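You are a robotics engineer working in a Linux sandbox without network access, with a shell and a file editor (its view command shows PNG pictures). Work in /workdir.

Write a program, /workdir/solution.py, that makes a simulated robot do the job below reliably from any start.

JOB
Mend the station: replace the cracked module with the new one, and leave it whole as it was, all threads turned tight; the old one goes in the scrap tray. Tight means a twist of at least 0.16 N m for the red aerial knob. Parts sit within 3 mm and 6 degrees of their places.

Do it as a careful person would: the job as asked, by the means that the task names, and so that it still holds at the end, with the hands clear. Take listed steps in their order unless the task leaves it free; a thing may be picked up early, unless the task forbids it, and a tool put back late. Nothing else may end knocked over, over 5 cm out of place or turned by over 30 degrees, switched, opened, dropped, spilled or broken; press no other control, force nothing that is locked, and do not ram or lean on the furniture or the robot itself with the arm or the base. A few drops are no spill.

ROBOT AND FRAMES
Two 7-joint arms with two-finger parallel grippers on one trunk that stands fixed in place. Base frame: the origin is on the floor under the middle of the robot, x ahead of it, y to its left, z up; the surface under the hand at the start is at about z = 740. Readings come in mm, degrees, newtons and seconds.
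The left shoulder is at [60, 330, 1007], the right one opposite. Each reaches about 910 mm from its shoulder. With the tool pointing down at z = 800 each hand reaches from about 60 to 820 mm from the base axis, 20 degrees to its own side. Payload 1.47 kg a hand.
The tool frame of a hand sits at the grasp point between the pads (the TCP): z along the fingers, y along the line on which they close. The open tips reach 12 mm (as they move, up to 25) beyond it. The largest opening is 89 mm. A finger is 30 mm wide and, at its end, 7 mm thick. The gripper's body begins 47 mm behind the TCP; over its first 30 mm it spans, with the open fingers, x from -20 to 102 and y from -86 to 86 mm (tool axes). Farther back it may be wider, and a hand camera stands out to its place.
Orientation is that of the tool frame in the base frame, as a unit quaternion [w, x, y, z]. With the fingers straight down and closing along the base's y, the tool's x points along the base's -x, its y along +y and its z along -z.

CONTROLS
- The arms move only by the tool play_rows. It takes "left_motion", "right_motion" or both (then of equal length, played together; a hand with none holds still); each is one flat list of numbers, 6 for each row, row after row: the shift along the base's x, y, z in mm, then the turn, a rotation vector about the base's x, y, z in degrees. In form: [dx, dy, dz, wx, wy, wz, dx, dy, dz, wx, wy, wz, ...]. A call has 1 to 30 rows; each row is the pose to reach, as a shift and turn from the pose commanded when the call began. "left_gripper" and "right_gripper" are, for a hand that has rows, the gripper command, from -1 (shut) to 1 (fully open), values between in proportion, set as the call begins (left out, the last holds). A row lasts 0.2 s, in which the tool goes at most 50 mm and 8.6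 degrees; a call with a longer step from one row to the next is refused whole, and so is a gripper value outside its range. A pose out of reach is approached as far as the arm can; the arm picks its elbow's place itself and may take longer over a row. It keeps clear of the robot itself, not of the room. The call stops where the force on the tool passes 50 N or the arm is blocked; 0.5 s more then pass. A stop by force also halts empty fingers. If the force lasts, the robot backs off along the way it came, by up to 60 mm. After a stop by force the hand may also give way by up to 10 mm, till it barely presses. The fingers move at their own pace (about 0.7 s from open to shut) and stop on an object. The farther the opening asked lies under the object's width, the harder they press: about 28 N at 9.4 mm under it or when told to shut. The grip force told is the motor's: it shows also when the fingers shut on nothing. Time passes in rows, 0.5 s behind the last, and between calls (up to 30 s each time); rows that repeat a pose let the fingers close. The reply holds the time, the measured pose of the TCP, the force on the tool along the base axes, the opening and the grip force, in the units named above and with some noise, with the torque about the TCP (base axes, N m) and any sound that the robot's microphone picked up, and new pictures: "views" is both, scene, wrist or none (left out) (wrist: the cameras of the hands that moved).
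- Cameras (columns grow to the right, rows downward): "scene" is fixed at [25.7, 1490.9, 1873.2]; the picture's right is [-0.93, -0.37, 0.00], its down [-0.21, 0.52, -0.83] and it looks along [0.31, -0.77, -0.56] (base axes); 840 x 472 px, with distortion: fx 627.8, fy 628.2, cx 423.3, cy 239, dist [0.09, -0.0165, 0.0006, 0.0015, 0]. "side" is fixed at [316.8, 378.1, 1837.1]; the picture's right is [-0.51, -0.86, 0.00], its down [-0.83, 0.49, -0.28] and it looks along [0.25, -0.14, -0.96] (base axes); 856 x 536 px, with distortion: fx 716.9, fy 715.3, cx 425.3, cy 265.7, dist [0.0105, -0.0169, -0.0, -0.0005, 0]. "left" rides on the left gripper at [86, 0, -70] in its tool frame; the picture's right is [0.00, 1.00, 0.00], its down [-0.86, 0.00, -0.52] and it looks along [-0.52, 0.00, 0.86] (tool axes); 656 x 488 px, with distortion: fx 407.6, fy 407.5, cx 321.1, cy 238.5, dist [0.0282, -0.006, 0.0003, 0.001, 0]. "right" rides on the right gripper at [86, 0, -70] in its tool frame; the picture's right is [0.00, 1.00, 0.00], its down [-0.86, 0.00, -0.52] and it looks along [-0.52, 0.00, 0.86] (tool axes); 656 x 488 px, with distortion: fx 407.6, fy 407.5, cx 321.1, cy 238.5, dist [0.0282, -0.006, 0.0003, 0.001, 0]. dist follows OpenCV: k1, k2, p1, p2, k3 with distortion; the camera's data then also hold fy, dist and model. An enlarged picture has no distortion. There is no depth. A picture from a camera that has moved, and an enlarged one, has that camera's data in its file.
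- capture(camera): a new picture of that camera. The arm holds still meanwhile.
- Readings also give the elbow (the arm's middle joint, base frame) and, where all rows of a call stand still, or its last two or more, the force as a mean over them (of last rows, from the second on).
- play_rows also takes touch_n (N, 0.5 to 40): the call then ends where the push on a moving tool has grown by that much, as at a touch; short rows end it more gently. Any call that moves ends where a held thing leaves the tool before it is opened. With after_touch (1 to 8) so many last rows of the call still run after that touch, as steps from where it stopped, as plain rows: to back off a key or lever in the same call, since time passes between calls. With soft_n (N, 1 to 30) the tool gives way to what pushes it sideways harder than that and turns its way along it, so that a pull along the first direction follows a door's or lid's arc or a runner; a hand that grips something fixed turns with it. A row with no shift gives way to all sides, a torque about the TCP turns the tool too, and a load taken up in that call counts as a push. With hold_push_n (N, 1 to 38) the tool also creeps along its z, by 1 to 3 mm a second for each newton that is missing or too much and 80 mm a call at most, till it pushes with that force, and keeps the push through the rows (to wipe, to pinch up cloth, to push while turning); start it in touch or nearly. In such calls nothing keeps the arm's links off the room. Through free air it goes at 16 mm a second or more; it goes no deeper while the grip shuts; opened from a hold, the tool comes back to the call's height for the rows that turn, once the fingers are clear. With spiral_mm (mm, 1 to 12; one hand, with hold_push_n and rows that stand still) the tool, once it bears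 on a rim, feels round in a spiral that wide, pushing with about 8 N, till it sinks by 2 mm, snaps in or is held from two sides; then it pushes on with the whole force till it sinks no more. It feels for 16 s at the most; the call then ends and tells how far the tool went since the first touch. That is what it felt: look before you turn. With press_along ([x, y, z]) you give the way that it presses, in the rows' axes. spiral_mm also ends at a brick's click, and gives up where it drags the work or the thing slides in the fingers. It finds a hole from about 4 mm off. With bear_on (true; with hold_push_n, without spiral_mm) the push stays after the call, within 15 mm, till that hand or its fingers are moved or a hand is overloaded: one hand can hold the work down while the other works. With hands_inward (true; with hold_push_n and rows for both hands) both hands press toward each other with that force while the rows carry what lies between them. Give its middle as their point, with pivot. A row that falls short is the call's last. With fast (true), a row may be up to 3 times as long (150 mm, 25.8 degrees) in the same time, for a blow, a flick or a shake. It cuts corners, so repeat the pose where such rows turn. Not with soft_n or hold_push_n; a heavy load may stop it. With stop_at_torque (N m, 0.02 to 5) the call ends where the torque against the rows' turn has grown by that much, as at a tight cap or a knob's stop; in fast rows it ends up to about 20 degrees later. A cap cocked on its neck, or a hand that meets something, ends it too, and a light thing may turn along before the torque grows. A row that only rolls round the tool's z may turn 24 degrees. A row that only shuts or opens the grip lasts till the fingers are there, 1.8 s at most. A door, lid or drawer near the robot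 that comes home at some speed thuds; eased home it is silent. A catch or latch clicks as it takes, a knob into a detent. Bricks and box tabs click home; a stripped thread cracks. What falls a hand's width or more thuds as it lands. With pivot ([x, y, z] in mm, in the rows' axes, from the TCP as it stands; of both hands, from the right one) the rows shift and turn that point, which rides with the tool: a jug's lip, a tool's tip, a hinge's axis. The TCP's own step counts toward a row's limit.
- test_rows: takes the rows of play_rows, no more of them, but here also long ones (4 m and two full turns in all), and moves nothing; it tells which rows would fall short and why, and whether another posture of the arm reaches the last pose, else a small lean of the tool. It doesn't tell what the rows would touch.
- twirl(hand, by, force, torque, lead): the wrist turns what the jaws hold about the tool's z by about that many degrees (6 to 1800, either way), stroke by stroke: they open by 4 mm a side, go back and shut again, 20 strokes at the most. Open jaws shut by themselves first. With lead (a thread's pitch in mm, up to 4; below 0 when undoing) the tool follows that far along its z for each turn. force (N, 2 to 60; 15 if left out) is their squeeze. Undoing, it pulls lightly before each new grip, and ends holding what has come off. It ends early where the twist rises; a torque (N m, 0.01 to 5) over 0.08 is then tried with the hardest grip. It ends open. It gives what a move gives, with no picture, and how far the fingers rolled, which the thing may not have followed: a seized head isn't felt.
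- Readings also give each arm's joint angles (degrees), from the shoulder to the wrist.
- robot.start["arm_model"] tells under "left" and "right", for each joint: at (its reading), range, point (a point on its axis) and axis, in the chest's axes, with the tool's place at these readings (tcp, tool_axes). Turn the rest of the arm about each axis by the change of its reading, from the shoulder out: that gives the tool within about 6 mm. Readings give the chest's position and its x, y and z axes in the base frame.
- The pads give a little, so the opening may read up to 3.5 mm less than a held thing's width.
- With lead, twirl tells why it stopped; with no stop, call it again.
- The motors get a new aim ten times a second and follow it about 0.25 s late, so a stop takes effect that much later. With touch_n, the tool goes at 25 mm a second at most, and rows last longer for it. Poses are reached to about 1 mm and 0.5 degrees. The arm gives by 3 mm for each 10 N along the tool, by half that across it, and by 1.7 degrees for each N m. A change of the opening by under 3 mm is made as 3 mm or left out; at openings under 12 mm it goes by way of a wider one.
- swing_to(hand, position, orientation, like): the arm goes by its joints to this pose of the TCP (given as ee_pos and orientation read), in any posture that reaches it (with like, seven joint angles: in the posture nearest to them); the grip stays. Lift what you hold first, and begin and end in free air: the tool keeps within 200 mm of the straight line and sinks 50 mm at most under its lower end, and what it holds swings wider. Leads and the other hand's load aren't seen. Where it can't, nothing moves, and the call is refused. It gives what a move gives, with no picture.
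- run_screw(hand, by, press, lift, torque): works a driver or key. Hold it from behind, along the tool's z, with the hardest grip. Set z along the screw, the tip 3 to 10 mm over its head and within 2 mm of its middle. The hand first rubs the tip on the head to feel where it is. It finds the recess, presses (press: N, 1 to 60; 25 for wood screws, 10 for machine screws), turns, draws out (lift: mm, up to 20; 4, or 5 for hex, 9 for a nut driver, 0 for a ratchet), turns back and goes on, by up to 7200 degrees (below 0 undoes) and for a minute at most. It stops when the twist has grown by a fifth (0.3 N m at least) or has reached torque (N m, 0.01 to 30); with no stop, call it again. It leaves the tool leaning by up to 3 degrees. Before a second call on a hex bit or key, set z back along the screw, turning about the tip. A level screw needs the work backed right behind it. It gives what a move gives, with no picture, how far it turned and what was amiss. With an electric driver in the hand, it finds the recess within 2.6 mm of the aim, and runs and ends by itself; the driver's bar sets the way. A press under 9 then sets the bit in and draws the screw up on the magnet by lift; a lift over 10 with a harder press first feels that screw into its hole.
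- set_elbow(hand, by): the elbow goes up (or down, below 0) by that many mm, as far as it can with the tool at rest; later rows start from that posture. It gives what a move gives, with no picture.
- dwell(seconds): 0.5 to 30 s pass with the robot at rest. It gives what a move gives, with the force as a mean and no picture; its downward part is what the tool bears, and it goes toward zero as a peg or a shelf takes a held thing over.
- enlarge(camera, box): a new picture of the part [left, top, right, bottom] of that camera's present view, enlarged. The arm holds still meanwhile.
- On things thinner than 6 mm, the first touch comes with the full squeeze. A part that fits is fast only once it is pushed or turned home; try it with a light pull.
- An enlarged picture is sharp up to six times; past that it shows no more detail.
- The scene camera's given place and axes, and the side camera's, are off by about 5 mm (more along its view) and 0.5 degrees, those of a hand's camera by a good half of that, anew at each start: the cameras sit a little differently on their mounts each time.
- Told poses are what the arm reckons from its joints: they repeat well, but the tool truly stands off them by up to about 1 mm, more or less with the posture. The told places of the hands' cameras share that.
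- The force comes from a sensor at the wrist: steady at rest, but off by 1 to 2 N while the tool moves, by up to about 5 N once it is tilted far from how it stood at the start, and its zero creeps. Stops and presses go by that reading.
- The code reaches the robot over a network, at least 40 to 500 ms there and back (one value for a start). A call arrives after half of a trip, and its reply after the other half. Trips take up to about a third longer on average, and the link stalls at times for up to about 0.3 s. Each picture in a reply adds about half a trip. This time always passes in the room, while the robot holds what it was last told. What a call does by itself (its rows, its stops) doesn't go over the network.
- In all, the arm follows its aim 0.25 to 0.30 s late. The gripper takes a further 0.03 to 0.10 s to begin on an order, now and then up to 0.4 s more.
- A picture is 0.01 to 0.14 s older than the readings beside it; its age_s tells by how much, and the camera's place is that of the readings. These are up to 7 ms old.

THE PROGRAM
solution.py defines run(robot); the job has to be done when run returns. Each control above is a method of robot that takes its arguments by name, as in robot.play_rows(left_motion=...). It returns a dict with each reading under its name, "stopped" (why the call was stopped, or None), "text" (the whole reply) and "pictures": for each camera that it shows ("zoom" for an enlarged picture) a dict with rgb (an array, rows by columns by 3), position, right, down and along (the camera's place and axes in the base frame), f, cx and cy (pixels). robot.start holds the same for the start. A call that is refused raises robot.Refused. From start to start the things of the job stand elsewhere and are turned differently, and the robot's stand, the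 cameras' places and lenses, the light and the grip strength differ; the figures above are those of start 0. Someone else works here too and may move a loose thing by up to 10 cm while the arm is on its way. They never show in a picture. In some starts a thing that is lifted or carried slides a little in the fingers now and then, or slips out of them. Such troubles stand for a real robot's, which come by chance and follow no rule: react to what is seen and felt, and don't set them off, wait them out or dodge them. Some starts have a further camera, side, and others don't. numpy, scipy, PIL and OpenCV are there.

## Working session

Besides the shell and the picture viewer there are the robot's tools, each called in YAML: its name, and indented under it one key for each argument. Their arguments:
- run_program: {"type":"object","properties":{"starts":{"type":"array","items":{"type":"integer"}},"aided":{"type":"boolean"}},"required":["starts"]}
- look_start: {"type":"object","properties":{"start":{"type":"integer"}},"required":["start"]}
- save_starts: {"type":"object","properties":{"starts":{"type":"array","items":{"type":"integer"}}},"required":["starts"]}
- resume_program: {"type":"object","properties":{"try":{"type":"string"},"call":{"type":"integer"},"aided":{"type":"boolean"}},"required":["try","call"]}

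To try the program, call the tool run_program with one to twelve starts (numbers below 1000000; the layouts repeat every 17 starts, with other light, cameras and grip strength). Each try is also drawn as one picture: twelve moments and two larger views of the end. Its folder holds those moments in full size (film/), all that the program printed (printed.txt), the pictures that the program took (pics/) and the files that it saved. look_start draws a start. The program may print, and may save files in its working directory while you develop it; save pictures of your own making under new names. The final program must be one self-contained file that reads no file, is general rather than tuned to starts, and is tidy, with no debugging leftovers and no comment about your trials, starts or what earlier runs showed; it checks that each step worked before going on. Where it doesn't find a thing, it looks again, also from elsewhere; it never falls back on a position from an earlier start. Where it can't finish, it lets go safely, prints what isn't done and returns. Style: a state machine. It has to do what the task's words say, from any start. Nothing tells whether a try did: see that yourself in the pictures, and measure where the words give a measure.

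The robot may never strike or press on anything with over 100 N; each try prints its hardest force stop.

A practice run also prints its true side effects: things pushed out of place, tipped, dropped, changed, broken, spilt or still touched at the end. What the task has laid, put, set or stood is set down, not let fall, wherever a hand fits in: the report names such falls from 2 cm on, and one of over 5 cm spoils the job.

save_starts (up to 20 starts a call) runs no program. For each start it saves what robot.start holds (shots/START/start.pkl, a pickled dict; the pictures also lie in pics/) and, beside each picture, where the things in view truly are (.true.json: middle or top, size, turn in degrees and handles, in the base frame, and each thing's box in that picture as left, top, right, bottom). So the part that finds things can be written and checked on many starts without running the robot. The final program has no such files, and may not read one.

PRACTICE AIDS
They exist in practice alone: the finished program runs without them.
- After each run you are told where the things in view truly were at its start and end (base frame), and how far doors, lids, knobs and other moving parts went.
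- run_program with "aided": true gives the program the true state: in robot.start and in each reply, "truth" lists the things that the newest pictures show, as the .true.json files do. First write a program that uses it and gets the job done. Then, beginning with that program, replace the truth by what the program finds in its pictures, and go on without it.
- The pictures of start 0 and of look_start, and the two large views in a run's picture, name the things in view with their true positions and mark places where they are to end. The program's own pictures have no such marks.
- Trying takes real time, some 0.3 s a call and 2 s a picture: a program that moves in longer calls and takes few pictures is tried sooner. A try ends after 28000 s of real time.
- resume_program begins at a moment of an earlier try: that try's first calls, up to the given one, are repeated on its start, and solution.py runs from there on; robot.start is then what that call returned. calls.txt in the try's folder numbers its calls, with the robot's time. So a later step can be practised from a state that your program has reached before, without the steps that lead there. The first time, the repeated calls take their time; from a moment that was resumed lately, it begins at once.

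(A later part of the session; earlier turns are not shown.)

```bash
cd /workdir && cat src/h_job.py src/z_dev.py
```

```text
# ----------------------------------------------------------------------------- the state machine

MOST_SETBACKS = 14
NUDGE = 130.0                           # how far from its last place a thing is looked for
GOOD_FIT = 0.5
LOOKOUTS = (420, 250), (430, -30), (400, 480)
STROKE = 305.0                          # how far the knob is turned with one grip
LIGHT, HEAVY = 2.5, 4.0                 # how far the hand is pressed down on the knob
TWISTS = (0.27, 3), (0.27, 4), (0.21, 5), (0.19, 6)     # tries at tightening: N m, and degrees a row


def turns_of(part, step):
    """The turns under which a part has to be looked for."""
    return np.arange(0, part.period or 1, step)


def doubt_of(part, shift, height, lean, yaw):
    return shift, shift, height, lean, lean, yaw if part.period else 0


class Job:
    """Each state is a method that returns the next state, or None at the end."""

    def __init__(self, robot):
        self.robot = robot
        self.left, self.right = Hand(robot, "left"), Hand(robot, "right")
        self.hand = self.left               # the one at work; the other one rests
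        self.part = None                    # the one being dealt with
        self.table = Table()
        self.unsure = {STAND, NEW, TRAY}    # things to be looked for before going on
        self.scrapped = self.tight = False
        self.setbacks = 0

    def run(self):
        state = self.survey
        while state:
            try:
                state = state()
            except (Setback, self.robot.Refused) as trouble:
                print(f"Setback in {state.__name__}: {trouble}")
                self.setbacks += 1
                if state == self.give_up:
                    return
                state = self.recover if self.setbacks <= MOST_SETBACKS else self.give_up

    # Deciding

    def choose(self):
        table = self.table
        if STAND in self.unsure:
            return self.measure_station
        if self.unsure:
            self.part = max(self.unsure, key=lambda part: part.name)
            return self.find_part
        if not table.is_sound():
            self.part = table.top
            return self.unscrew if self.part is KNOB else self.take_off
        if not self.scrapped:
            self.part = CRACKED
            return self.fetch_for_tray
        if len(table.stack) < len(MENDED):
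            self.part = MENDED[len(table.stack)]
            return self.fetch_for_rod
        self.part = KNOB
        return self.inspect if self.tight else self.screw_on

    def here(self, part):
        """The aim of taking a part where it is."""
        pose = self.table.pose(part)
        if part in self.table.stack:
            return Aim(pose, self.table.tip_z + CLEAR - pose.p[2], [0], tuple(self.table.stack))
        return Aim(pose, HOVER, [0], (TRAY,) if self.table.in_the_tray(part) else ())

    def on_rod(self, part):
        pose = self.table.stand.raised(part.seat).turned(self.table.home_yaw.get(part, 0))
        return Aim(pose, ROD_TIP + CLEAR - part.seat, any_turn(part.period), tuple(self.table.stack))

    def in_tray(self):
        return Aim(Pose(self.table.loose[TRAY].outer(TRAY_FLOOR * UP)), HOVER, any_turn(), (TRAY,))

    def use(self, hand):
        if hand is not self.hand:
            self.hand.withdraw()
            self.hand = hand
            hand.assume(READY)
        return hand

    # Looking

    def survey(self):
        """Get a first idea of the table from the pictures at the start."""
        views = [hand.view_in(self.robot.start) for hand in (self.left, self.right)]
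        for view in views:
            self.table.floor.add(view)
        for pose in self.glimpse(views, self.table.station(), turns_of(ARRAY, 20))[:1]:
            self.table.stand = Pose(pose.p)
        for part in (NEW, TRAY):
            for pose in self.glimpse(views, alone(part), turns_of(part, 15))[:1]:
                self.table.loose[part] = pose
        self.right.withdraw()
        return self.choose

    @staticmethod
    def glimpse(views, body, turns):
        """The likeliest places of a body anywhere on the table."""
        fits = [fit for view in views for fit in candidates(view, body, Pose([600, 100, BOARD_Z]), 480, turns)]
        return [fit.pose for fit in sorted(fits, key=lambda fit: -fit.quality)[:2]]

    def guesses(self, last, body, turns):
        """Places to look closely at: the last known one, then those that views from elsewhere suggest."""
        if last:
            yield last
        for x, y in LOOKOUTS:
            for winding in (-140, 140):
                view = self.use(self.left).look_at(np.array([x, y, TABLE_Z]), 400, winding)
                self.table.floor.add(view)
                yield from self.glimpse([view], body, turns)

    def look_down_on(self, point, winding=None):
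        """A view of a point from as close as the hand can safely come."""
        hand, distance = self.use(self.left), 150
        while distance < 290 and self.table.clearance(hand.within_reach(hand.over(point + distance * UP, winding)), WIDE) < 25:
            distance += 20
        return hand.look_at(point, distance, winding)

    def recognise(self, view, part, guess, doubt):
        """The pose of a loose part, if the view shows it at the guess or a little way off."""
        body, others = alone(part), self.table.solids(part)
        fit = fit_near(view, body, guess, doubt, others)
        if fit.quality >= GOOD_FIT + 0.2 and paint_share(view, body, fit.pose)[0] >= 0.5:
            return fit.pose
        rough = candidates(view, body, Pose(guess.p).at_height(BOARD_Z - 3), NUDGE, turns_of(part, 10), others)
        fits = [fit, *(fit_near(view, body, pose, doubt_of(part, 10, 6, 22, 8), others) for pose, _ in rough[:3])]
        fits = [fit for fit in fits if fit.quality >= GOOD_FIT and paint_share(view, body, fit.pose)[0] >= 0.3]
        return max(fits, key=lambda fit: fit.quality).pose if fits else None

    def find_part(self):
        part, table = self.part, self.table
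        for guess in self.guesses(table.loose.pop(part, None), alone(part), turns_of(part, 15)):
            view = self.look_down_on(guess.p)
            table.floor.add(view)
            pose = self.recognise(view, part, guess, doubt_of(part, 12, 6, 22, 10))
            if pose:
                table.loose[part] = pose
                self.unsure.remove(part)
                self.scrapped = table.in_the_tray(CRACKED)
                return self.choose
        raise Setback(f"the {part.name} is not to be found")

    def fit_seated(self, view, part, stand, height=2, yaw=5):
        """The fit of one part of the station."""
        others = placed(self.table.station(part), stand)
        return fit_near(view, alone(part), stand @ self.table.stack[part], doubt_of(part, 0.7, height, 0, yaw), others)

    def sight_station(self, view, guess):
        """The stand's pose if this view shows it near the guess; the turns of its parts are noted."""
        table, before = self.table, dict(self.table.stack)
        turns = turns_of(ARRAY, 20) if ARRAY in table.stack else [0]
        for pose, _ in candidates(view, table.station(), guess.at_height(BOARD_Z), NUDGE, turns)[:2]:
            stand = fit_near(view, table.station(ARRAY), Pose(pose.p), (8, 8, 6, 0.5, 0.5, 0)).pose
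            for part in (part for part in reversed(before) if part.period):
                turned = best_turn(view, part, stand @ before[part], placed(table.station(part), stand))
                table.set_yaw(part, turned.yaw)
                table.set_yaw(part, self.fit_seated(view, part, stand).pose.yaw)
            fit = fit_near(view, table.station(), stand, (2, 2, 2, 0.5, 0.5, 0))
            if fit.quality >= GOOD_FIT:
                return fit.pose
            table.stack = dict(before)
        return None

    def measure_station(self):
        """Look at the station from all round, which gives its place and the camera's true mount."""
        table, hand = self.table, self.left
        ring_before = table.stack.get(RING)
        for guess in self.guesses(table.stand, table.station(), turns_of(ARRAY, 20)):
            stand = self.sight_station(self.use(hand).look_at(guess.p, 290), guess)
            if stand:
                break
        else:
            raise Setback("the station is not to be found")
        sightings = []
        for winding in np.copysign(1, hand.roll) * np.array([135, 45, -45, -135]):
            view = hand.look_at(stand.at_height(BOARD_Z).p, 265, winding)
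            table.floor.add(view)
            fit = fit_near(view, table.station(), stand, (12, 12, 3, 0.5, 0.5, 0))
            if fit.quality >= GOOD_FIT:
                sightings.append((view, fit.pose))
        if len(sightings) < 3:
            raise Setback("the station does not show clearly")
        hand.mount, table.stand = calibrate(sightings, table.station(), hand.mount)
        for part in (part for part in table.stack if part.period):
            yaw = table.stack[part].yaw
            yaw += np.median([wrap(self.fit_seated(view, part, table.stand).pose.yaw - yaw) for view, _ in sightings])
            table.set_yaw(part, yaw)
        if not table.home_yaw:
            table.home_yaw = {part: table.stack[part].yaw for part in (RING, ARRAY)}
        elif ring_before:
            drift = wrap(table.stack[RING].yaw - ring_before.yaw, RING.period)
            table.home_yaw = {part: yaw + drift for part, yaw in table.home_yaw.items()}
        self.unsure.remove(STAND)
        return self.choose

    def check_station(self, view):
        """Make sure that the stand is where it was measured, and follow it if it has crept."""
        table = self.table
        held = placed(alone(self.hand.part), self.hand.load) if self.hand.part else []
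        fit = fit_near(view, table.station(), table.stand, (8, 8, 0, 0, 0, 0), held)
        if fit.quality < GOOD_FIT:
            self.unsure.add(STAND)
            raise Setback("the station is not as it was")
        if apart(fit.pose.p, table.stand.p) > 1.2:
            table.stand = fit.pose

    def check_grip(self, view):
        """Measure how the part sits in the fingers; False if that can't be seen."""
        hand, fits = self.hand, []
        for shift, lean in ((9, 15), (16, 40)):
            doubt = shift, 2.5, shift, 3, lean, 10 if hand.part.period else 0
            fits.append(fit_near(view, alone(hand.part), hand.load, doubt, axes=hand.pose.R))
            if fits[-1].quality >= GOOD_FIT + 0.15:
                break
        fit = max(fits, key=lambda fit: fit.quality)
        if fit.quality >= GOOD_FIT:
            hand.grip = hand.pose.inverse() @ fit.pose
        return fit.quality >= GOOD_FIT

    # Taking things up

    def reach_for(self, part, grasp):
        """Put the open fingers round a part; False if it turns out to be somewhere else."""
        hand, table = self.hand, self.table
        expected = table.pose(part)
        height = table.tip_z + 35 - (expected @ grasp).p[2] if part in table.stack else 0
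        hand.travel((expected @ grasp).raised(max(HOVER, height)), opening=WIDE)
        view = hand.look()
        if part in table.stack:
            self.check_station(view)
        else:
            pose = self.recognise(view, part, expected, doubt_of(part, 10, 2, 3, 8))
            if not pose:
                self.unsure.add(part)
                raise Setback(f"the {part.name} is not where it was")
            table.loose[part] = pose
            if apart(pose.p, expected.p) > 12 or np.linalg.norm(turn_vector(pose.R @ expected.R.T)) > 15:
                return False
        goal = table.pose(part) @ grasp
        hand.move(hand.within_reach(goal.raised(part.height + 15)), opening=part.width + 20)
        if hand.feel(goal, force=3, step=5):
            raise Setback(f"the fingers have met something on the way to the {part.name}")
        return True

    def take(self, part):
        """Grip the part between the fingers and lift it clear."""
        hand, table = self.hand, self.table
        hand.squeeze(part)
        hand.part, hand.grip = part, hand.pose.inverse() @ table.pose(part)
        hand.grip.p[1] -= hand.grip.outer(part.hold * UP)[1]
        if table.loose.pop(part, None):
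            hand.move(hand.within_reach(hand.aim.raised(HOVER)), step=15)
        else:
            del table.stack[part]
            self.draw_off()

    def draw_off(self):
        hand = self.hand
        if not hand.slide(hand.pose.p[2] + self.table.tip_z + CLEAR - hand.load.p[2]):
            raise Setback(f"the {hand.part.name} does not come off the rod")

    def take_off(self):
        hand, part = self.use(self.left), self.part
        plans = [([], self.park)]
        if part is CRACKED:
            plans.insert(0, ([self.in_tray()], self.scrap))
        elif list(self.table.stack) == MENDED[:len(self.table.stack)] and not self.table.sits_right(part):
            plans.insert(0, ([self.on_rod(part)], self.thread_on))
        for aims, next_state in plans:
            grasp = best_grasp(self.table, hand, part, part.pitch, self.here(part), *aims)
            if grasp:
                return self.pick_up(grasp, next_state)
        raise Setback(f"the {part.name} is out of reach")

    def fetch_for_tray(self):
        for hand in (self.left, self.right):
            grasp = best_grasp(self.table, hand, CRACKED, 0, self.here(CRACKED), self.in_tray())
            if grasp:
                self.use(hand)
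                return self.pick_up(grasp, self.scrap)
        return self.fetch_to_move

    def fetch_for_rod(self):
        part = self.part
        grasp = best_grasp(self.table, self.left, part, part.pitch, self.here(part), self.on_rod(part))
        if not grasp:
            return self.fetch_to_move
        self.use(self.left)
        return self.pick_up(grasp, self.thread_on)

    def fetch_to_move(self):
        """Take a part up from above, to set it down where it can be taken as it is needed."""
        for hand in (self.left, self.right):
            grasp = best_grasp(self.table, hand, self.part, 0, self.here(self.part))
            if grasp:
                self.use(hand)
                return self.pick_up(grasp, self.park)
        raise Setback(f"no hand can get at the {self.part.name}")

    def pick_up(self, grasp, next_state):
        if not self.reach_for(self.part, grasp):
            return self.choose
        self.take(self.part)
        return next_state

    # Setting things down

    def handy(self, part, spot):
        """Whether a part parked here could be taken on to where it has to go."""
        there = Aim(spot, HOVER, [0], ())
        if part is CRACKED:
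            return any(best_grasp(self.table, hand, part, 0, there, self.in_tray()) for hand in (self.left, self.right))
        return best_grasp(self.table, self.left, part, part.pitch, there, self.on_rod(part)) is not None

    def parking_place(self):
        hand, table, part = self.hand, self.table, self.hand.part
< truncated lines 324-344 >
...} has not come to stand where it should")
        self.table.loose[part] = Pose(hand.load.p, about_z(hand.load.yaw)).at_height(goal.p[2])
        hand.let_go()
        hand.move(hand.within_reach(hand.aim.raised(HOVER)))

    def park(self):
        hand, part, goal = self.hand, self.hand.part, self.parking_place()
        hand.travel((goal @ hand.grip.inverse()).raised(HOVER))
        if self.check_grip(hand.look()):
            self.lower(goal, 11)
        else:
            self.unsure.add(part)
            self.lower(goal, 22)
        return self.choose

    def scrap(self):
        hand, table = self.hand, self.table
        for _ in range(3):
            ease, goal = best_placing(table, hand, CRACKED, hand.grip.inverse(), self.in_tray())
            if ease < 0:
                return self.park
            hand.travel((goal @ hand.grip.inverse()).raised(HOVER + 30))
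            view = hand.look()
            if not self.check_grip(view):
                return self.park
            tray = self.recognise(view, TRAY, table.loose[TRAY], doubt_of(TRAY, 8, 2, 2, 5))
            if not tray:
                break
            moved, table.loose[TRAY] = apart(tray.p, table.loose[TRAY].p), tray
            if moved < 12:
                self.lower(Pose(self.in_tray().pose.p, goal.R), 11)
                self.scrapped = True
                return self.choose
        self.unsure.add(TRAY)
        return self.park

    def thread_on(self):
        """Put the part in the hand on the rod, and lower it to its seat."""
        hand, table, part = self.left, self.table, self.part
        end = THREAD_END - 1.5 if part is KNOB else part.seat
        for _ in range(3):
            aim = self.on_rod(part)
            if part is KNOB:
                swing = heading_of(hand.over(aim.pose.p, ROLL_LIMIT - 10)) - heading_of(hand.pose)
                aim = aim._replace(pose=aim.pose.turned(hand.load.yaw + swing), turns=[0])
            ease, goal = best_placing(table, hand, part, hand.grip.inverse(), aim)
            if ease < -3:
                return self.park
            hand.travel(goal.at_height(table.tip_z + 25) @ hand.grip.inverse())
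            view = hand.look()
            if not self.check_grip(view):
                return self.park
            self.check_station(view)
            tool = Pose(table.stand.p, goal.R) @ hand.grip.inverse()
            if part is KNOB and np.hypot(*tool.R[:2, 2]) > 0.07:
                return self.park
            hand.move(tool.raised(ROD_TIP + CLEAR))
            blocked = not hand.slide(tool.p[2] + end - 7)
            if blocked and abs(hand.load.p[2] - table.stand.p[2] - end) < (2 if part is KNOB else 3):
                break
            self.draw_off()
        else:
            self.unsure.add(STAND)
            return self.park
        if part is KNOB:
            return self.start_thread
        table.stack[part] = Pose(part.seat * UP, about_z(hand.load.yaw))
        hand.let_go()
        return self.check_seat

    def check_seat(self):
        """See how the part has come to sit on the rod."""
        hand, table, part = self.left, self.table, self.part
        hand.move(hand.within_reach(hand.aim.at_height(table.tip_z + 45)))
        hand.set_opening(WIDE)
        view = hand.look()
        self.check_station(view)
        fit = self.fit_seated(view, part, table.stand, height=8, yaw=15)
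        if fit.quality >= GOOD_FIT:
            table.stack[part] = Pose((fit.pose.p[2] - table.stand.p[2]) * UP, fit.pose.R)
            if table.sits_right(part):
                table.stack[part].p[2] = part.seat
        return self.choose

    # The knob.  The stand is loose, so the hand presses it down while it turns.

    def at_knob(self):
        """The pose of the hand round the knob, at its present heading."""
        return Pose((self.table.pose(KNOB) @ grasp_of(KNOB, 0, 0)).p, hand_axes(heading_of(self.left.aim)))

    def reach_for_knob(self, winding):
        hand = self.use(self.left)
        place = self.table.pose(KNOB)
        self.reach_for(KNOB, grasp_of(KNOB, heading_of(hand.over(place.p, winding)) - place.yaw, 0))

    def grip_knob(self, winding):
        """Open, turn the hand back to this winding, and take a new grip."""
        hand = self.left
        hand.spin(self.at_knob(), winding - hand.roll, opening=KNOB.width + 12)
        hand.unloaded = hand.force
        hand.squeeze(KNOB)

    def turn_knob(self, angle, press=LIGHT, **options):
        """Turn the knob in the fingers, following its thread; True if it has come tight."""
        hand, stack = self.left, self.table.stack
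        start, roll, height = self.at_knob(), hand.roll, stack[KNOB].p[2]
        rise = np.clip(height + PITCH * angle / 360, KNOB.seat, THREAD_END) - height
        stopped = hand.spin(start.raised(-press), angle, rise, **options)
        turned = hand.roll - roll + wrap(heading_of(hand.pose) - heading_of(start) - hand.roll + roll)
        stack[KNOB] = Pose(np.clip(height + PITCH * turned / 360, KNOB.seat, THREAD_END) * UP)
        return stopped

    def thread_holds(self):
        """Pull lightly at the knob in the fingers; if the thread holds it, ease off again."""
        hand = self.left
        start = hand.aim.at_height(hand.pose.p[2])
        for height in np.arange(0.0, 5.0, 0.8):
            hand.send([start.raised(height)] * 3)
            if hand.push[2] < -1.8:
                hand.move(start)
                return True
        return False

    def unscrew(self):
        hand, stack = self.left, self.table.stack
        self.tight = False
        self.reach_for_knob(-ROLL_LIMIT + 10)
        for _ in range(16):
            self.grip_knob(-ROLL_LIMIT)
            if stack[KNOB].p[2] < KNOB.seat + 1:
                self.turn_knob(STROKE / 4, HEAVY, step=8)
                self.turn_knob(STROKE * 3 / 4)
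            else:
                self.turn_knob(STROKE)
            if stack[KNOB].p[2] >= THREAD_END and not self.thread_holds():
                break
        else:
            raise Setback("the knob does not come off")
        del stack[KNOB]
        self.unsure.add(STAND)
        hand.part, hand.grip = KNOB, grasp_of(KNOB, 0, 0).inverse()
        self.draw_off()
        return self.park

    def start_thread(self):
        """Turn the knob, pressed lightly on the rod's tip, until the thread has caught it."""
        hand, stack = self.left, self.table.stack
        for _ in range(3):
            hand.spin(hand.aim.raised(-LIGHT), -STROKE, -PITCH * STROKE / 360)
            if self.thread_holds():
                stack[KNOB] = Pose((THREAD_END - PITCH * STROKE / 360) * UP)
                hand.let_go()
                return self.turn_home
            hand.spin(hand.aim, STROKE)
            hand.slide(hand.aim.p[2] - 12)
        raise Setback("the knob's thread does not catch")

    def screw_on(self):
        self.reach_for_knob(ROLL_LIMIT - 10)
        return self.turn_home

    def turn_home(self):
        for _ in range(13):
            self.grip_knob(ROLL_LIMIT)
            nearly = self.table.stack[KNOB].p[2] < KNOB.seat + 2.5
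            if self.turn_knob(-STROKE, step=12 if nearly else 23, stop_at_torque=0.08):
                return self.tighten
        raise Setback("the knob does not come home")

    def tighten(self):
        """Turn on slowly until the twist is well over what is asked."""
        hand = self.left
        for twist, step in TWISTS:
            self.grip_knob(max(hand.roll, 0))
            self.tight = self.turn_knob(-26 * step, HEAVY, step=step, stop_at_torque=twist)
            if self.tight:
                print(f"The knob is turned to {twist} N m")
                hand.let_go()
                self.unsure.add(STAND)
                return self.choose
        return self.turn_home

    # Ending

    def inspect(self):
        """See that the knob is down on the stack and that the cracked module is in the tray."""
        hand, table = self.use(self.left), self.table
        table.stack[KNOB] = Pose(KNOB.seat * UP)
        fit = self.fit_seated(hand.look_at(table.stand.p, 245), KNOB, table.stand, height=10)
        height = fit.pose.p[2] - table.stand.p[2]
        if fit.quality >= GOOD_FIT and height > KNOB.seat + 2.5:
            table.stack[KNOB] = Pose(height * UP)
            print("The knob has jammed above its seat")
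            self.setbacks += 1
            return self.unscrew if self.setbacks <= MOST_SETBACKS else self.give_up
        view = self.look_down_on(table.loose[TRAY].p)
        for part in (TRAY, CRACKED):
            pose = self.recognise(view, part, table.loose[part], doubt_of(part, 10, 3, 5, 8))
            if not pose:
                self.unsure |= {TRAY, CRACKED}
                raise Setback(f"the {part.name} is not where it was")
            table.loose[part] = pose
        self.scrapped = table.in_the_tray(CRACKED)
        return self.retire if self.scrapped else self.choose

    def retire(self):
        self.hand.withdraw()
        print("The station is mended")
        return None

    def recover(self):
        """Get the hand free after a setback, and put in doubt what may have changed."""
        hand, table = self.hand, self.table
        if hand.holding:
            if table.on_the_rod(hand.load):
                self.draw_off()
            return self.park
        if hand.part:
            table.loose[hand.part] = Pose(hand.load.p).at_height(BOARD_Z)
            hand.part = hand.grip = None
        if self.part in table.stack:
            self.unsure.add(STAND)
        elif self.part:
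            self.unsure.add(self.part)
        if hand.opening < 50:
            hand.set_opening(min(hand.opening + 30, 55))
        hand.travel(hand.aim.at_height(max(hand.aim.p[2], CRUISE_Z)))
        return self.choose

    def give_up(self):
        """Set down what is held, draw back, and tell what is left undone."""
        hand, table = self.hand, self.table
        undone = [f"the {part.name} is not in its place" for part in MENDED[1:] if part not in table.stack]
        undone += ["the parts on the stand do not all sit right"] * (not table.home_yaw or not table.is_sound())
        undone += ["the cracked module is not in the tray"] * (not self.scrapped)
        undone += ["the knob is not turned tight"] * (not self.tight)
        print("Not done: " + "; ".join(undone or ["the last check of the result"]))
        if hand.holding:
            hand.slide(hand.pose.p[2] + TABLE_Z - 10 - hand.load.p[2])
        hand.let_go()
        hand.withdraw()
        return None


def run(robot):
    Job(robot).run()


# ======== dev only
import pickle as _pk, time as _time, traceback as _tb
np.set_printoptions(precision=2, suppress=True, linewidth=220)
_S = dict(n=0, truth={}, t=0, job=None)
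_print = print; _L = open('log.txt', 'w')
def print(*a):
    _print(*a, file=_L, flush=True)
    if not str(a[0]).startswith((' ', '==')): _print(*a)
_as = Hand.assume
def _as2(self, p):
    try: _as(self, p)
    finally: r = _S['reply']; print(f"  #{_S['calls']} {r['t']:.0f} swing {self.side}", r[self.side + '_joint angles'], r[self.side + '_elbow'], r['stopped'])
Hand.assume = _as2
_note = Hand.note
def _note2(self, reply):
    _note(self, reply); _S['t'] = reply['t']; _tr(reply)
def _tr(reply):
    for t in reply.get('truth', []) if isinstance(reply.get('truth'), list) else []:
        if 'centre' in t: _S['truth'][t['name']] = t
Hand.note = _note2
_send = Hand.send
def _send2(self, poses, opening=None, **o):
    try:
        return _send(self, poses, opening, **o)
    finally:
        r = _S['reply']; e = [l[:110] for l in r['text'].split('\n') if not l.startswith(('left_', 'right_', 'chest', 't:', 'left joints', 'right joints', 'stopped', 'truth'))]
        f = lambda v: ' '.join(f'{x:.1f}' for x in v); st = r['stopped'] or ''
        print(f"  #{_S['calls']} {self.side[0]}{len(poses)} {' '.join(f'{k[:5]}{v}' for k, v in o.items())} @{f(self.pose.p)} e {f(self.pose.p - poses[-1].p)} h{wrap(heading_of(self.pose)):.0f} j{self.roll:.0f} s{self.slack(self.pose):.0f} w{self.opening} P {f(self.push)} T{self.twist} {'TOUCH' if 'changed by as much' in st else st[:110]} {e or ''}")
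Hand.send = _send2
_vi = Hand.view_in
def _vi2(self, reply):
    _tr(reply); v = _vi(self, reply); _S['n'] += 1; v.n = _S['n']
    _pk.dump(dict(pic=reply['pictures'][self.side], p=self.pose.p, R=self.pose.R, w=self.opening, mount=(self.mount.p, self.mount.R), truth=dict(_S['truth'])), open(f"v{v.n}.pkl", 'wb'))
    ch = []
    for k, t in _S['truth'].items():
        now = np.r_[t['centre'], t['yaw'], t.get('tilt') or 0]; old = _S.setdefault('old', {}).get(k)
        if old is None or np.abs(now - old).max() > 1.5:
            _S['old'][k] = now
            if old is not None: ch.append(f"{k.split()[-2][:5]} {k.split()[-1][:5]} {now.astype(int).tolist()}")
    print(f"  view {v.n} (call {_S['calls']}) {'; '.join(ch)}")
    return v
Hand.view_in = _vi2
_fn = fit_near
_TN = {'stand': 'station stand', 'aerial knob': 'red aerial knob'}
def fit_near(view, body, guess, doubt, others=(), axes=np.eye(3)):
    f = _fn(view, body, guess, doubt, others, axes); part = body[0][0]
    t = _S['truth'].get(_TN.get(part.name, part.name)); err = ''; F = lambda v: ' '.join(f'{x:.1f}' for x in v)
    if t:
        c = f.pose.outer((92.5 if part is STAND else 13.25 if part is RING else part.height / 2) * UP)
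        err = f"| T {F(c - t['centre'])} y{wrap(f.pose.yaw - t['yaw'], part.period or 360):.1f} l{t.get('tilt')}"
    print(f"    fit v{view.n} {part.name.split()[0]}{len(body)} q{f.quality:.2f} p{paint_share(view, body, f.pose)[0]:.1f} @{F(f.pose.p)} y{f.pose.yaw:.1f} l{f.pose.lean:.1f} mv {F((f.pose.p - guess.p) @ axes)} r {F(turn_vector(f.pose.R @ guess.R.T) @ axes)} {err}")
    return f
_cal = calibrate
def calibrate(s, body, mount):
    m, p = _cal(s, body, mount); print('  CAL', m.p, turn_vector(m.R), p.p); return m, p
for _n in ('survey choose find_part measure_station take_off fetch_for_tray fetch_for_rod fetch_to_move park scrap thread_on check_seat unscrew start_thread screw_on turn_home tighten inspect recover give_up retire straighten stand_up loosen').split():
    if hasattr(Job, _n):
        def _w(f):
            def g(self):
                if f.__name__ != 'choose': print(f"== {f.__name__} {self.part.name if self.part else ''} t={_S['t']:.0f} call {_S['calls']}")
                return f(self)
            g.__name__ = f.__name__; return g
        setattr(Job, _n, _w(getattr(Job, _n)))
class _R:
    def __init__(s, r): s.r = r; s.start = r.start; s.Refused = r.Refused; _S['calls'] = 0
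    def __getattr__(s, k):
        def f(**a):
            r = getattr(s.r, k)(**a); _S['calls'] += 1; _S['reply'] = r; return r
        return f
def run(robot):
    t = _time.time()
    try: Job(_R(robot)).run()
    except SystemExit: print('ABORT')
    except Exception: print(_tb.format_exc())
    print('END robot time', _S['t'], 'real', _time.time() - t, 'calls', _S['calls'])
```

```bash
cd /workdir && sed -n 318,348p src/h_job.py; cat src/d_vision.py src/e_fitting.py
```

```text
        if part is CRACKED:
            return any(best_grasp(self.table, hand, part, 0, there, self.in_tray()) for hand in (self.left, self.right))
        return best_grasp(self.table, self.left, part, part.pitch, there, self.on_rod(part)) is not None

    def parking_place(self):
        hand, table, part = self.hand, self.table, self.hand.part
        near = table.loose[TRAY].p if part is CRACKED else table.stand.p
        along = table.floor.board.yaw
        yaws = [hand.load.yaw, along, along + 90] if part is ARRAY else [hand.load.yaw]
        for spot in table.free_spots(part, yaws, near, hand.shoulder):
            aim = Aim(spot, HOVER, any_turn(180 if part is ARRAY else 0), ())
            ease, goal = best_placing(table, hand, part, hand.grip.inverse(), aim)
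            if ease >= 10 and self.handy(part, goal):
                return goal
        raise Setback(f"there is no room to put the {part.name} down")

    def lower(self, goal, leeway):
        """Stand the part on what lies within leeway of the goal's height, and let go."""
        hand, part = self.hand, self.hand.part
        tool = goal @ hand.grip.inverse()
        hand.move(hand.within_reach(tool.raised(leeway + 30)))
        touched = hand.feel(tool.raised(-leeway), force=3)
        if hand.load.p[2] > goal.p[2] + 4:
            touched = hand.feel(tool.raised(-leeway), force=3)
        if not touched or hand.load.p[2] > goal.p[2] + leeway:
            self.table.floor.bar(goal.p, 30)
            raise Setback(f"the {part.name} has not come to stand where it should")
        self.table.loose[part] = Pose(hand.load.p, about_z(hand.load.yaw)).at_height(goal.p[2])
        hand.let_go()
        hand.move(hand.within_reach(hand.aim.raised(HOVER)))

# ----------------------------------------------------------------------------- pictures

FINGER_REACH = ([0, 15, 36, 46, 60, 75, 89], [24.5, 25.3, 24.4, 23.5, 20.9, 17.2, 12.3])
BINS = 8


def finger_reach(opening):
    """How far the finger tips stand beyond the tool point at this opening."""
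    return float(np.interp(opening, *FINGER_REACH))


def box_corners(xs, ys, zs):
    return np.array([[x, y, z] for x in xs for y in ys for z in zs], float)


def finger_boxes(opening):
    """The corners of the boxes that enclose each finger and its links, in the tool frame."""
    gap, tip = opening / 2, finger_reach(opening)
    return [box_corners((-half, half), (side * (gap + y0), side * (gap + y1)), (tip - z0, tip - z1))
            for side in (-1, 1)
            for half, y0, y1, z0, z1 in ((15.5, 0, 7.5, 0, 24), (16.5, 0, 13, 20, 44), (20, 2, 30, 42, 66))]


class View:
    """A picture and the geometry of its camera; mount is the camera's true pose in its told frame."""

    def __init__(self, picture, tool=None, opening=None, mount=None):
        self.rgb = np.asarray(picture["rgb"])
        self.size = np.array(self.rgb.shape[1::-1])
        axes = np.stack([picture["right"], picture["down"], picture["along"]], 1)
        self.told = Pose(picture["position"], Rotation.from_matrix(axes).as_matrix())
        self.camera = self.told @ mount if mount else self.told
        self.focal = np.array([picture["f"], picture.get("fy", picture["f"])])
        self.middle = np.array([picture["cx"], picture["cy"]])
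        self.dist = picture.get("dist", np.zeros(5))
        self.tool, self.opening = tool, opening
        self.smooth = cv2.GaussianBlur(self.rgb.astype(np.float32) + 20, (0, 0), 0.8)
        self.log = np.log(self.smooth)
        self.tint = self.log[..., [0, 2]] - self.log[..., [1]]
        self.edge_maps = {}
        self.usable = np.ones(self.rgb.shape[:2], np.uint8)
        if tool:
            for corners in finger_boxes(opening):
                cv2.fillConvexPoly(self.usable, cv2.convexHull(self.project(tool.outer(corners)).astype(np.int32)), 0)

    def project(self, points):
        p = self.camera.inner(points)
        depth = np.maximum(p[..., 2], 1.0)
        x, y = np.clip(p[..., 0] / depth, -2, 2), np.clip(p[..., 1] / depth, -2, 2)
        k1, k2, p1, p2, k3 = self.dist
        r2 = np.minimum(x * x + y * y, 2.0)
        gain = 1 + r2 * (k1 + r2 * (k2 + r2 * k3))
        bent = np.stack([x * gain + 2 * p1 * x * y + p2 * (r2 + 2 * x * x),
                         y * gain + p1 * (r2 + 2 * y * y) + 2 * p2 * x * y], -1)
        return np.where(p[..., 2:] > 1, bent * self.focal + self.middle, -1e3)

    def cells(self, pixels):
        """The row and column of each pixel, and whether it lies in the picture."""
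        inside = np.all((pixels > 2) & (pixels < self.size - 3), -1)
        cells = np.rint(np.clip(pixels, 0, self.size - 1)).astype(int)
        return cells[..., 1], cells[..., 0], inside

    def shows(self, points):
        rows, columns, inside = self.cells(self.project(points))
        return inside & (self.usable[rows, columns] > 0)

    def scale(self, point):
        """Pixels per mm at this point."""
        return self.focal[0] / max(self.camera.inner(point)[2], 30.0)

    def painted(self, points, hue):
        """Whether the picture shows paint of this hue at each point."""
        rows, columns, inside = self.cells(self.project(points))
        red, blue = np.moveaxis(self.tint[rows, columns], -1, 0)
        if hue is None:
            match = np.hypot(red, blue) < 0.25
        else:
            match = (np.hypot(red, blue) > 0.2) & (np.abs(wrap(np.degrees(np.arctan2(blue, red)) - hue)) < 20)
        return match & inside & (self.usable[rows, columns] > 0)

    def edge_map(self, blur):
        """For each direction and pixel, how much more of an edge there is than in the neighbourhood."""
        if blur not in self.edge_maps:
            gx, gy = (cv2.Sobel(self.log, cv2.CV_32F, *d, ksize=3) / 8 for d in ((1, 0), (0, 1)))
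            c, s = np.sum(gx * gx - gy * gy, 2), np.sum(2 * gx * gy, 2)
            power = np.hypot(c, s) + 1e-9
            strength = power / (power + 0.05 ** 2)
            maps = []
            for angle in np.arange(BINS) * 2 * np.pi / BINS:
                edge = (strength * np.maximum((c * np.cos(angle) + s * np.sin(angle)) / power, 0) ** 2).astype("f4")
                maps.append(cv2.GaussianBlur(edge, (0, 0), blur) - cv2.blur(edge, (int(6 * blur) + 13,) * 2))
            self.edge_maps[blur] = np.array(maps) * self.usable
        return self.edge_maps[blur]

    def edge_scores(self, points, tangents, moved, blur):
        """How well edges lie on those of the picture, for each of many moved copies of their points."""
        normals = self.normals(points, tangents)
        bins = np.rint(np.arctan2(normals[:, 1], normals[:, 0]) * BINS / np.pi).astype(int) % BINS
        rows, columns, inside = self.cells(self.project(moved))
        return np.mean(self.edge_map(blur)[bins, rows, columns] * inside, 1)

    def normals(self, points, tangents):
        along = unit(self.project(points + 0.1 * tangents) - self.project(points))
        return np.stack([-along[:, 1], along[:, 0]], 1)

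    def nearest_edges(self, pixels, normals, reach):
        """Along each normal, the offset to the most likely edge, and that edge's weight (0: none)."""
        offsets = np.arange(-np.ceil(reach) - 2, np.ceil(reach) + 2.1, 0.5)
        along = np.stack([normals[:, 1], -normals[:, 0]], 1)
        grid = pixels[:, None] + offsets[None, :, None] * normals[:, None]
        strips = np.mean([cv2.remap(self.smooth, (grid + k * along[:, None]).astype("f4"), None, cv2.INTER_LINEAR,
                                    borderMode=cv2.BORDER_REPLICATE) for k in (-1.5, 0, 1.5)], 0)
        slope = np.linalg.norm(strips[:, 2:] - strips[:, :-2], axis=2)
        before, here, after, offsets = slope[:, :-2], slope[:, 1:-1], slope[:, 2:], offsets[2:-2]
        contrast = here / strips[:, 2:-2].mean(2)
        strength = np.where((here >= before) & (here > after) & (contrast > 0.018), contrast / (contrast + 0.05), 0)
        best = np.argmax(strength * np.exp(-0.5 * (offsets / (0.6 * reach)) ** 2), 1)
        pick = np.arange(len(best)), best
        fine = 0.25 * (after[pick] - before[pick]) / np.maximum(2 * here[pick] - after[pick] - before[pick], 1e-6)
        return offsets[best] + np.clip(fine, -0.25, 0.25), strength[pick]


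# ----------------------------------------------------------------------------- finding things
# A body is a list of (part, pose) in the body's own frame.  A doubt is six numbers: how far the
# body may be shifted along, and turned about, each of three axes.

Fit = namedtuple("Fit", "pose quality")


def alone(part):
    return [(part, ORIGIN)]


def placed(body, pose):
    return [(shape, pose @ place) for part, place in body for shape in part.shapes]


def hidden(points, eye, solids):
    """Which of the points the solids hide from the eye."""
    steps = np.concatenate([np.arange(1.0, 40, 1.5), np.arange(40.0, 200, 2.5)])
    rays = points[:, None] + unit(eye - points)[:, None] * steps[:, None]
    covered = np.zeros(len(points), bool)
    for shape, pose in solids:
        covered[~covered] = shape.holds(pose.inner(rays[~covered])).any(1)
    return covered


def visible_edges(view, body, pose, others=(), most=700):
    """The points and tangents of a body's edges that this view should show."""
    solids, eye = placed(body, pose), view.camera.p
    pieces = [(at.outer(p), t @ at.R.T) for shape, at in solids for p, t in shape.edges(at.inner(eye))]
    points, tangents = (np.concatenate(column) for column in zip(*pieces))
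    keep = np.flatnonzero(view.shows(points))
    keep = keep[::1 + len(keep) // most]
    keep = keep[~hidden(points[keep], eye, solids + list(others))]
    return points[keep], tangents[keep]


def paint_share(view, body, pose, shifts=np.zeros((1, 3))):
    """For each shift of a body, the share of its paint that the picture shows in the right places."""
    coloured = [(part, place) for part, place in body if part.hue is not None] or body
    return np.mean([view.painted((pose @ place).outer(part.core) + shifts[:, None], part.hue).mean(1)
                    for part, place in coloured], 0)


def shift_grid(half_x, half_y, step):
    xs, ys = (np.linspace(-half, half, 2 * int(np.ceil(half / step)) + 1) for half in (half_x, half_y))
    return np.stack(np.meshgrid(xs, ys, 0.0), -1).reshape(-1, 3)


def candidates(view, body, guess, radius, turns=(0,), others=()):
    """Rough fits of a body up to radius beside the guess, the best first and no two in one place."""
    found, grid = [], shift_grid(radius, radius, 6)
    for angle in turns:
        pose = guess.turned(angle)
        likely = grid[paint_share(view, body, pose, grid) >= 0.45]
        tiles = np.rint(likely / 80)
        for tile in np.unique(tiles, axis=0):
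            inside = likely[np.all(tiles == tile, 1)]
            middle = pose.shifted((inside.min(0) + inside.max(0)) / 2)
            points, tangents = visible_edges(view, body, middle, others, most=250)
            if len(points) >= 20:
                shifts = shift_grid(*np.ptp(inside, axis=0)[:2] / 2 + 3, 2.5 / view.scale(middle.p))
                scores = view.edge_scores(points, tangents, points + shifts[:, None], 2.0)
                best = middle.shifted(shifts[np.argmax(scores)])
                found.append(Fit(best, scores.max() * paint_share(view, body, best)[0] ** 0.5))
    found.sort(key=lambda fit: -fit.quality)
    return [fit for i, fit in enumerate(found) if all(apart(fit.pose.p, other.pose.p) > 15 for other in found[:i])]


def anneal(view, body, pose, doubt, others, axes, random):
    """The pose within the doubt that lays the edges best, by drawing ever closer round the good ones."""
    points, tangents = visible_edges(view, body, pose, others, most=250)
    if len(points) < 20:
        return pose
    pivot = Pose(points.mean(0), axes)
    own, draws = pivot.inner(points), random.uniform(-1, 1, (2500, 6))
    for blur, spread in ((4.0, 0.2), (4.0, 0.12), (2.0, 0.07), (2.0, 0.04), (1.0, 0.02), (1.0, 0.0)):
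        motions = draws * doubt
        moved = pivot.outer(own @ turn(-motions[:, 3:]) + motions[:, None, :3])
        best = np.argsort(-view.edge_scores(points, tangents, moved, blur))[:40]
        draws = np.clip(np.tile(draws[best], (20, 1)) + random.normal(0, spread, (800, 6)), -1, 1)
    return pivot @ Pose(motions[best[0], :3], turn(motions[best[0], 3:])) @ pivot.inverse() @ pose


def motion_slopes(view, points, normals, frame):
    """How far each edge moves across itself in the picture per mm and degree of a motion in frame."""
    here = view.project(points)
    slope = np.stack([np.sum((view.project(points + 0.05 * e) - here) * normals, 1) / 0.05 for e in frame.R.T], 1)
    return np.hstack([slope, np.radians(np.cross(frame.inner(points), slope))])


def tukey(residuals, limit):
    return np.maximum(1 - (residuals / limit) ** 2, 0) ** 2


def refine(view, body, pose, doubt, others, axes):
    """Pull a body's edges onto the nearest ones of the picture; the quality is the share that meet one."""
    moved = np.zeros(6)
    for i, reach in enumerate((4, 3, 2, 1.5, 1.5)):
        if i % 2 == 0:
            points, tangents = visible_edges(view, body, pose, others)
            if len(points) < 20:
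                return Fit(pose, 0.0)
            own_points, own_tangents = pose.inner(points), tangents @ pose.R
        points = pose.outer(own_points)
        normals = view.normals(points, own_tangents @ pose.R.T)
        offsets, strengths = view.nearest_edges(view.project(points), normals, reach)
        slopes = motion_slopes(view, points, normals, Pose(pose.p, axes)) * doubt
        step = np.zeros(6)
        for limit in (1.6 * reach, reach, 0.8 * reach):
            weighted = slopes.T * (strengths * tukey(offsets - slopes @ step, limit))
            step = np.linalg.solve(weighted @ slopes + 8 * np.eye(6), weighted @ offsets - 8 * moved)
        moved += step
        pose = Pose(pose.p + axes @ (step * doubt)[:3], turn(axes @ (step * doubt)[3:]) @ pose.R)
    met = (strengths > 0) * tukey(offsets - slopes @ step, 1.6) * np.minimum(1.5 * strengths + 0.2, 1)
    return Fit(pose, float(met.mean()))


def fit_near(view, body, guess, doubt, others=(), axes=np.eye(3)):
    """The best fit of a body within the doubt round the guess."""
    doubt, random = np.array(doubt, float), np.random.default_rng(0)
    plain = refine(view, body, guess, doubt, others, axes)
    starts = [anneal(view, body, guess, doubt, others, axes, random) for _ in range(3)]
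    best = max((refine(view, body, start, doubt, others, axes) for start in starts), key=lambda fit: fit.quality)
    return best if best.quality > plain.quality + 0.015 else plain


def best_turn(view, part, pose, others):
    """The pose of a part, turned about its axis as the view shows it best."""
    def score(turned):
        points, tangents = visible_edges(view, alone(part), turned, others, most=200)
        edges = view.edge_scores(points, tangents, points[None], 2.0)[0] if len(points) >= 20 else 0.0
        return edges * (0.2 + paint_share(view, alone(part), turned)[0])

    return max((pose.turned(angle) for angle in np.arange(0, part.period, 3)), key=score)


def calibrate(sightings, body, mount):
    """The camera's mount and the body's place that agree best with its fits, given as (view, pose)."""
    seen = []
    for view, pose in sightings:
        points, tangents = visible_edges(view, body, pose, most=300)
        seen.append((view, pose.inner(points), view.project(points), view.normals(points, tangents)))
    start = Pose([*np.mean([pose.p[:2] for view, pose in sightings], 0), BOARD_Z])

    def residuals(x):
        misfits = [x / [3, 3, 3, 0.3, 0.3, 0.3, 20, 20, 0.2, 0.5]]
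        for view, own, pixels, normals in seen:
            view.camera = view.told @ Pose(x[:3], turn(x[3:6]))
            misses = view.project(start.shifted(x[6:9]).turned(x[9]).outer(own)) - pixels
            misfits.append(0.3 * np.sum(misses * normals, 1))
        return np.concatenate(misfits)

    x = least_squares(residuals, np.r_[mount.p, turn_vector(mount.R), np.zeros(4)]).x
    residuals(x)
    return Pose(x[:3], turn(x[3:6])), start.shifted(x[6:9])


class Floor:
    """A map of the table: where the board lies, and where board and table have been seen to be bare."""
    CELL, CORNER, SHAPE = 5.0, np.array([275.0, -500.0]), (130, 280)

    def __init__(self):
        xy = self.CORNER + self.CELL * np.moveaxis(np.indices(self.SHAPE), 0, -1)
        self.places = np.dstack([xy, np.full(self.SHAPE, (TABLE_Z + BOARD_Z) / 2)])
        self.votes = {hue: np.zeros(self.SHAPE, "f4") for hue in (WOOD, None)}
        self.barred = np.pad(np.zeros(np.array(self.SHAPE) - 2, bool), 1, constant_values=True)
        self.board = self.bare = None

    def add(self, view):
        for hue, votes in self.votes.items():
            votes += view.shows(self.places) * np.where(view.painted(self.places, hue), 2, -1)
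        wood, grey = (cv2.medianBlur(np.sign(votes), 5) for votes in self.votes.values())
        self.board = self.find_board(wood)
        inset = self.inset(self.board.inner(self.places))
        bare = np.where(inset > 0, grey > 0, wood > 0) & (np.abs(inset) > self.CELL) & ~self.barred
        bare &= self.board.inner(self.places)[..., 0] < BOARD_HALF[0]
        self.bare = self.CELL * cv2.distanceTransform(bare.astype(np.uint8), cv2.DIST_L2, 5)

    @staticmethod
    def inset(points):
        """How far points, given in the board's frame, lie inside its edges."""
        return np.min(BOARD_HALF - np.abs(points[..., :2]), -1)

    def find_board(self, wood):
        """The pose of the rectangle that has wood just outside its edges and none just inside."""
        offsets, fits = self.CELL * np.moveaxis(np.mgrid[-55:56, -92:93, :1], 0, -1)[:, :, 0], []
        for angle in np.arange(-12, 12.1, 0.75):
            inset = self.inset(offsets @ about_z(angle))
            scores = cv2.filter2D(wood, -1, -np.sign(inset) * (np.abs(inset) < 25), borderType=cv2.BORDER_CONSTANT)
            fits.append(Fit(Pose(self.places.reshape(-1, 3)[scores.argmax()], about_z(angle)), scores.max()))
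        return max(fits, key=lambda fit: fit.quality).pose

    def bar(self, point, radius):
        distances = np.linalg.norm((self.places - point)[..., :2], axis=2)
        self.barred |= distances < radius
        self.bare = np.minimum(self.bare, distances - radius)

    def room(self, points):
        """How far round each point the surface is bare and level."""
        cells = np.clip(np.rint((points[..., :2] - self.CORNER) / self.CELL).astype(int), 0, np.array(self.SHAPE) - 1)
        return self.bare[cells[..., 0], cells[..., 1]]

    def height(self, points):
        return np.where(self.inset(self.board.inner(points)) > 0, BOARD_Z, TABLE_Z)

    def before_leaflet(self, points):
        """How far points are in front of the leaflet, which leans back from the board's far edge."""
        return BOARD_HALF[0] - self.board.inner(points)[..., 0] + 0.4 * (points[..., 2] - BOARD_Z)
```

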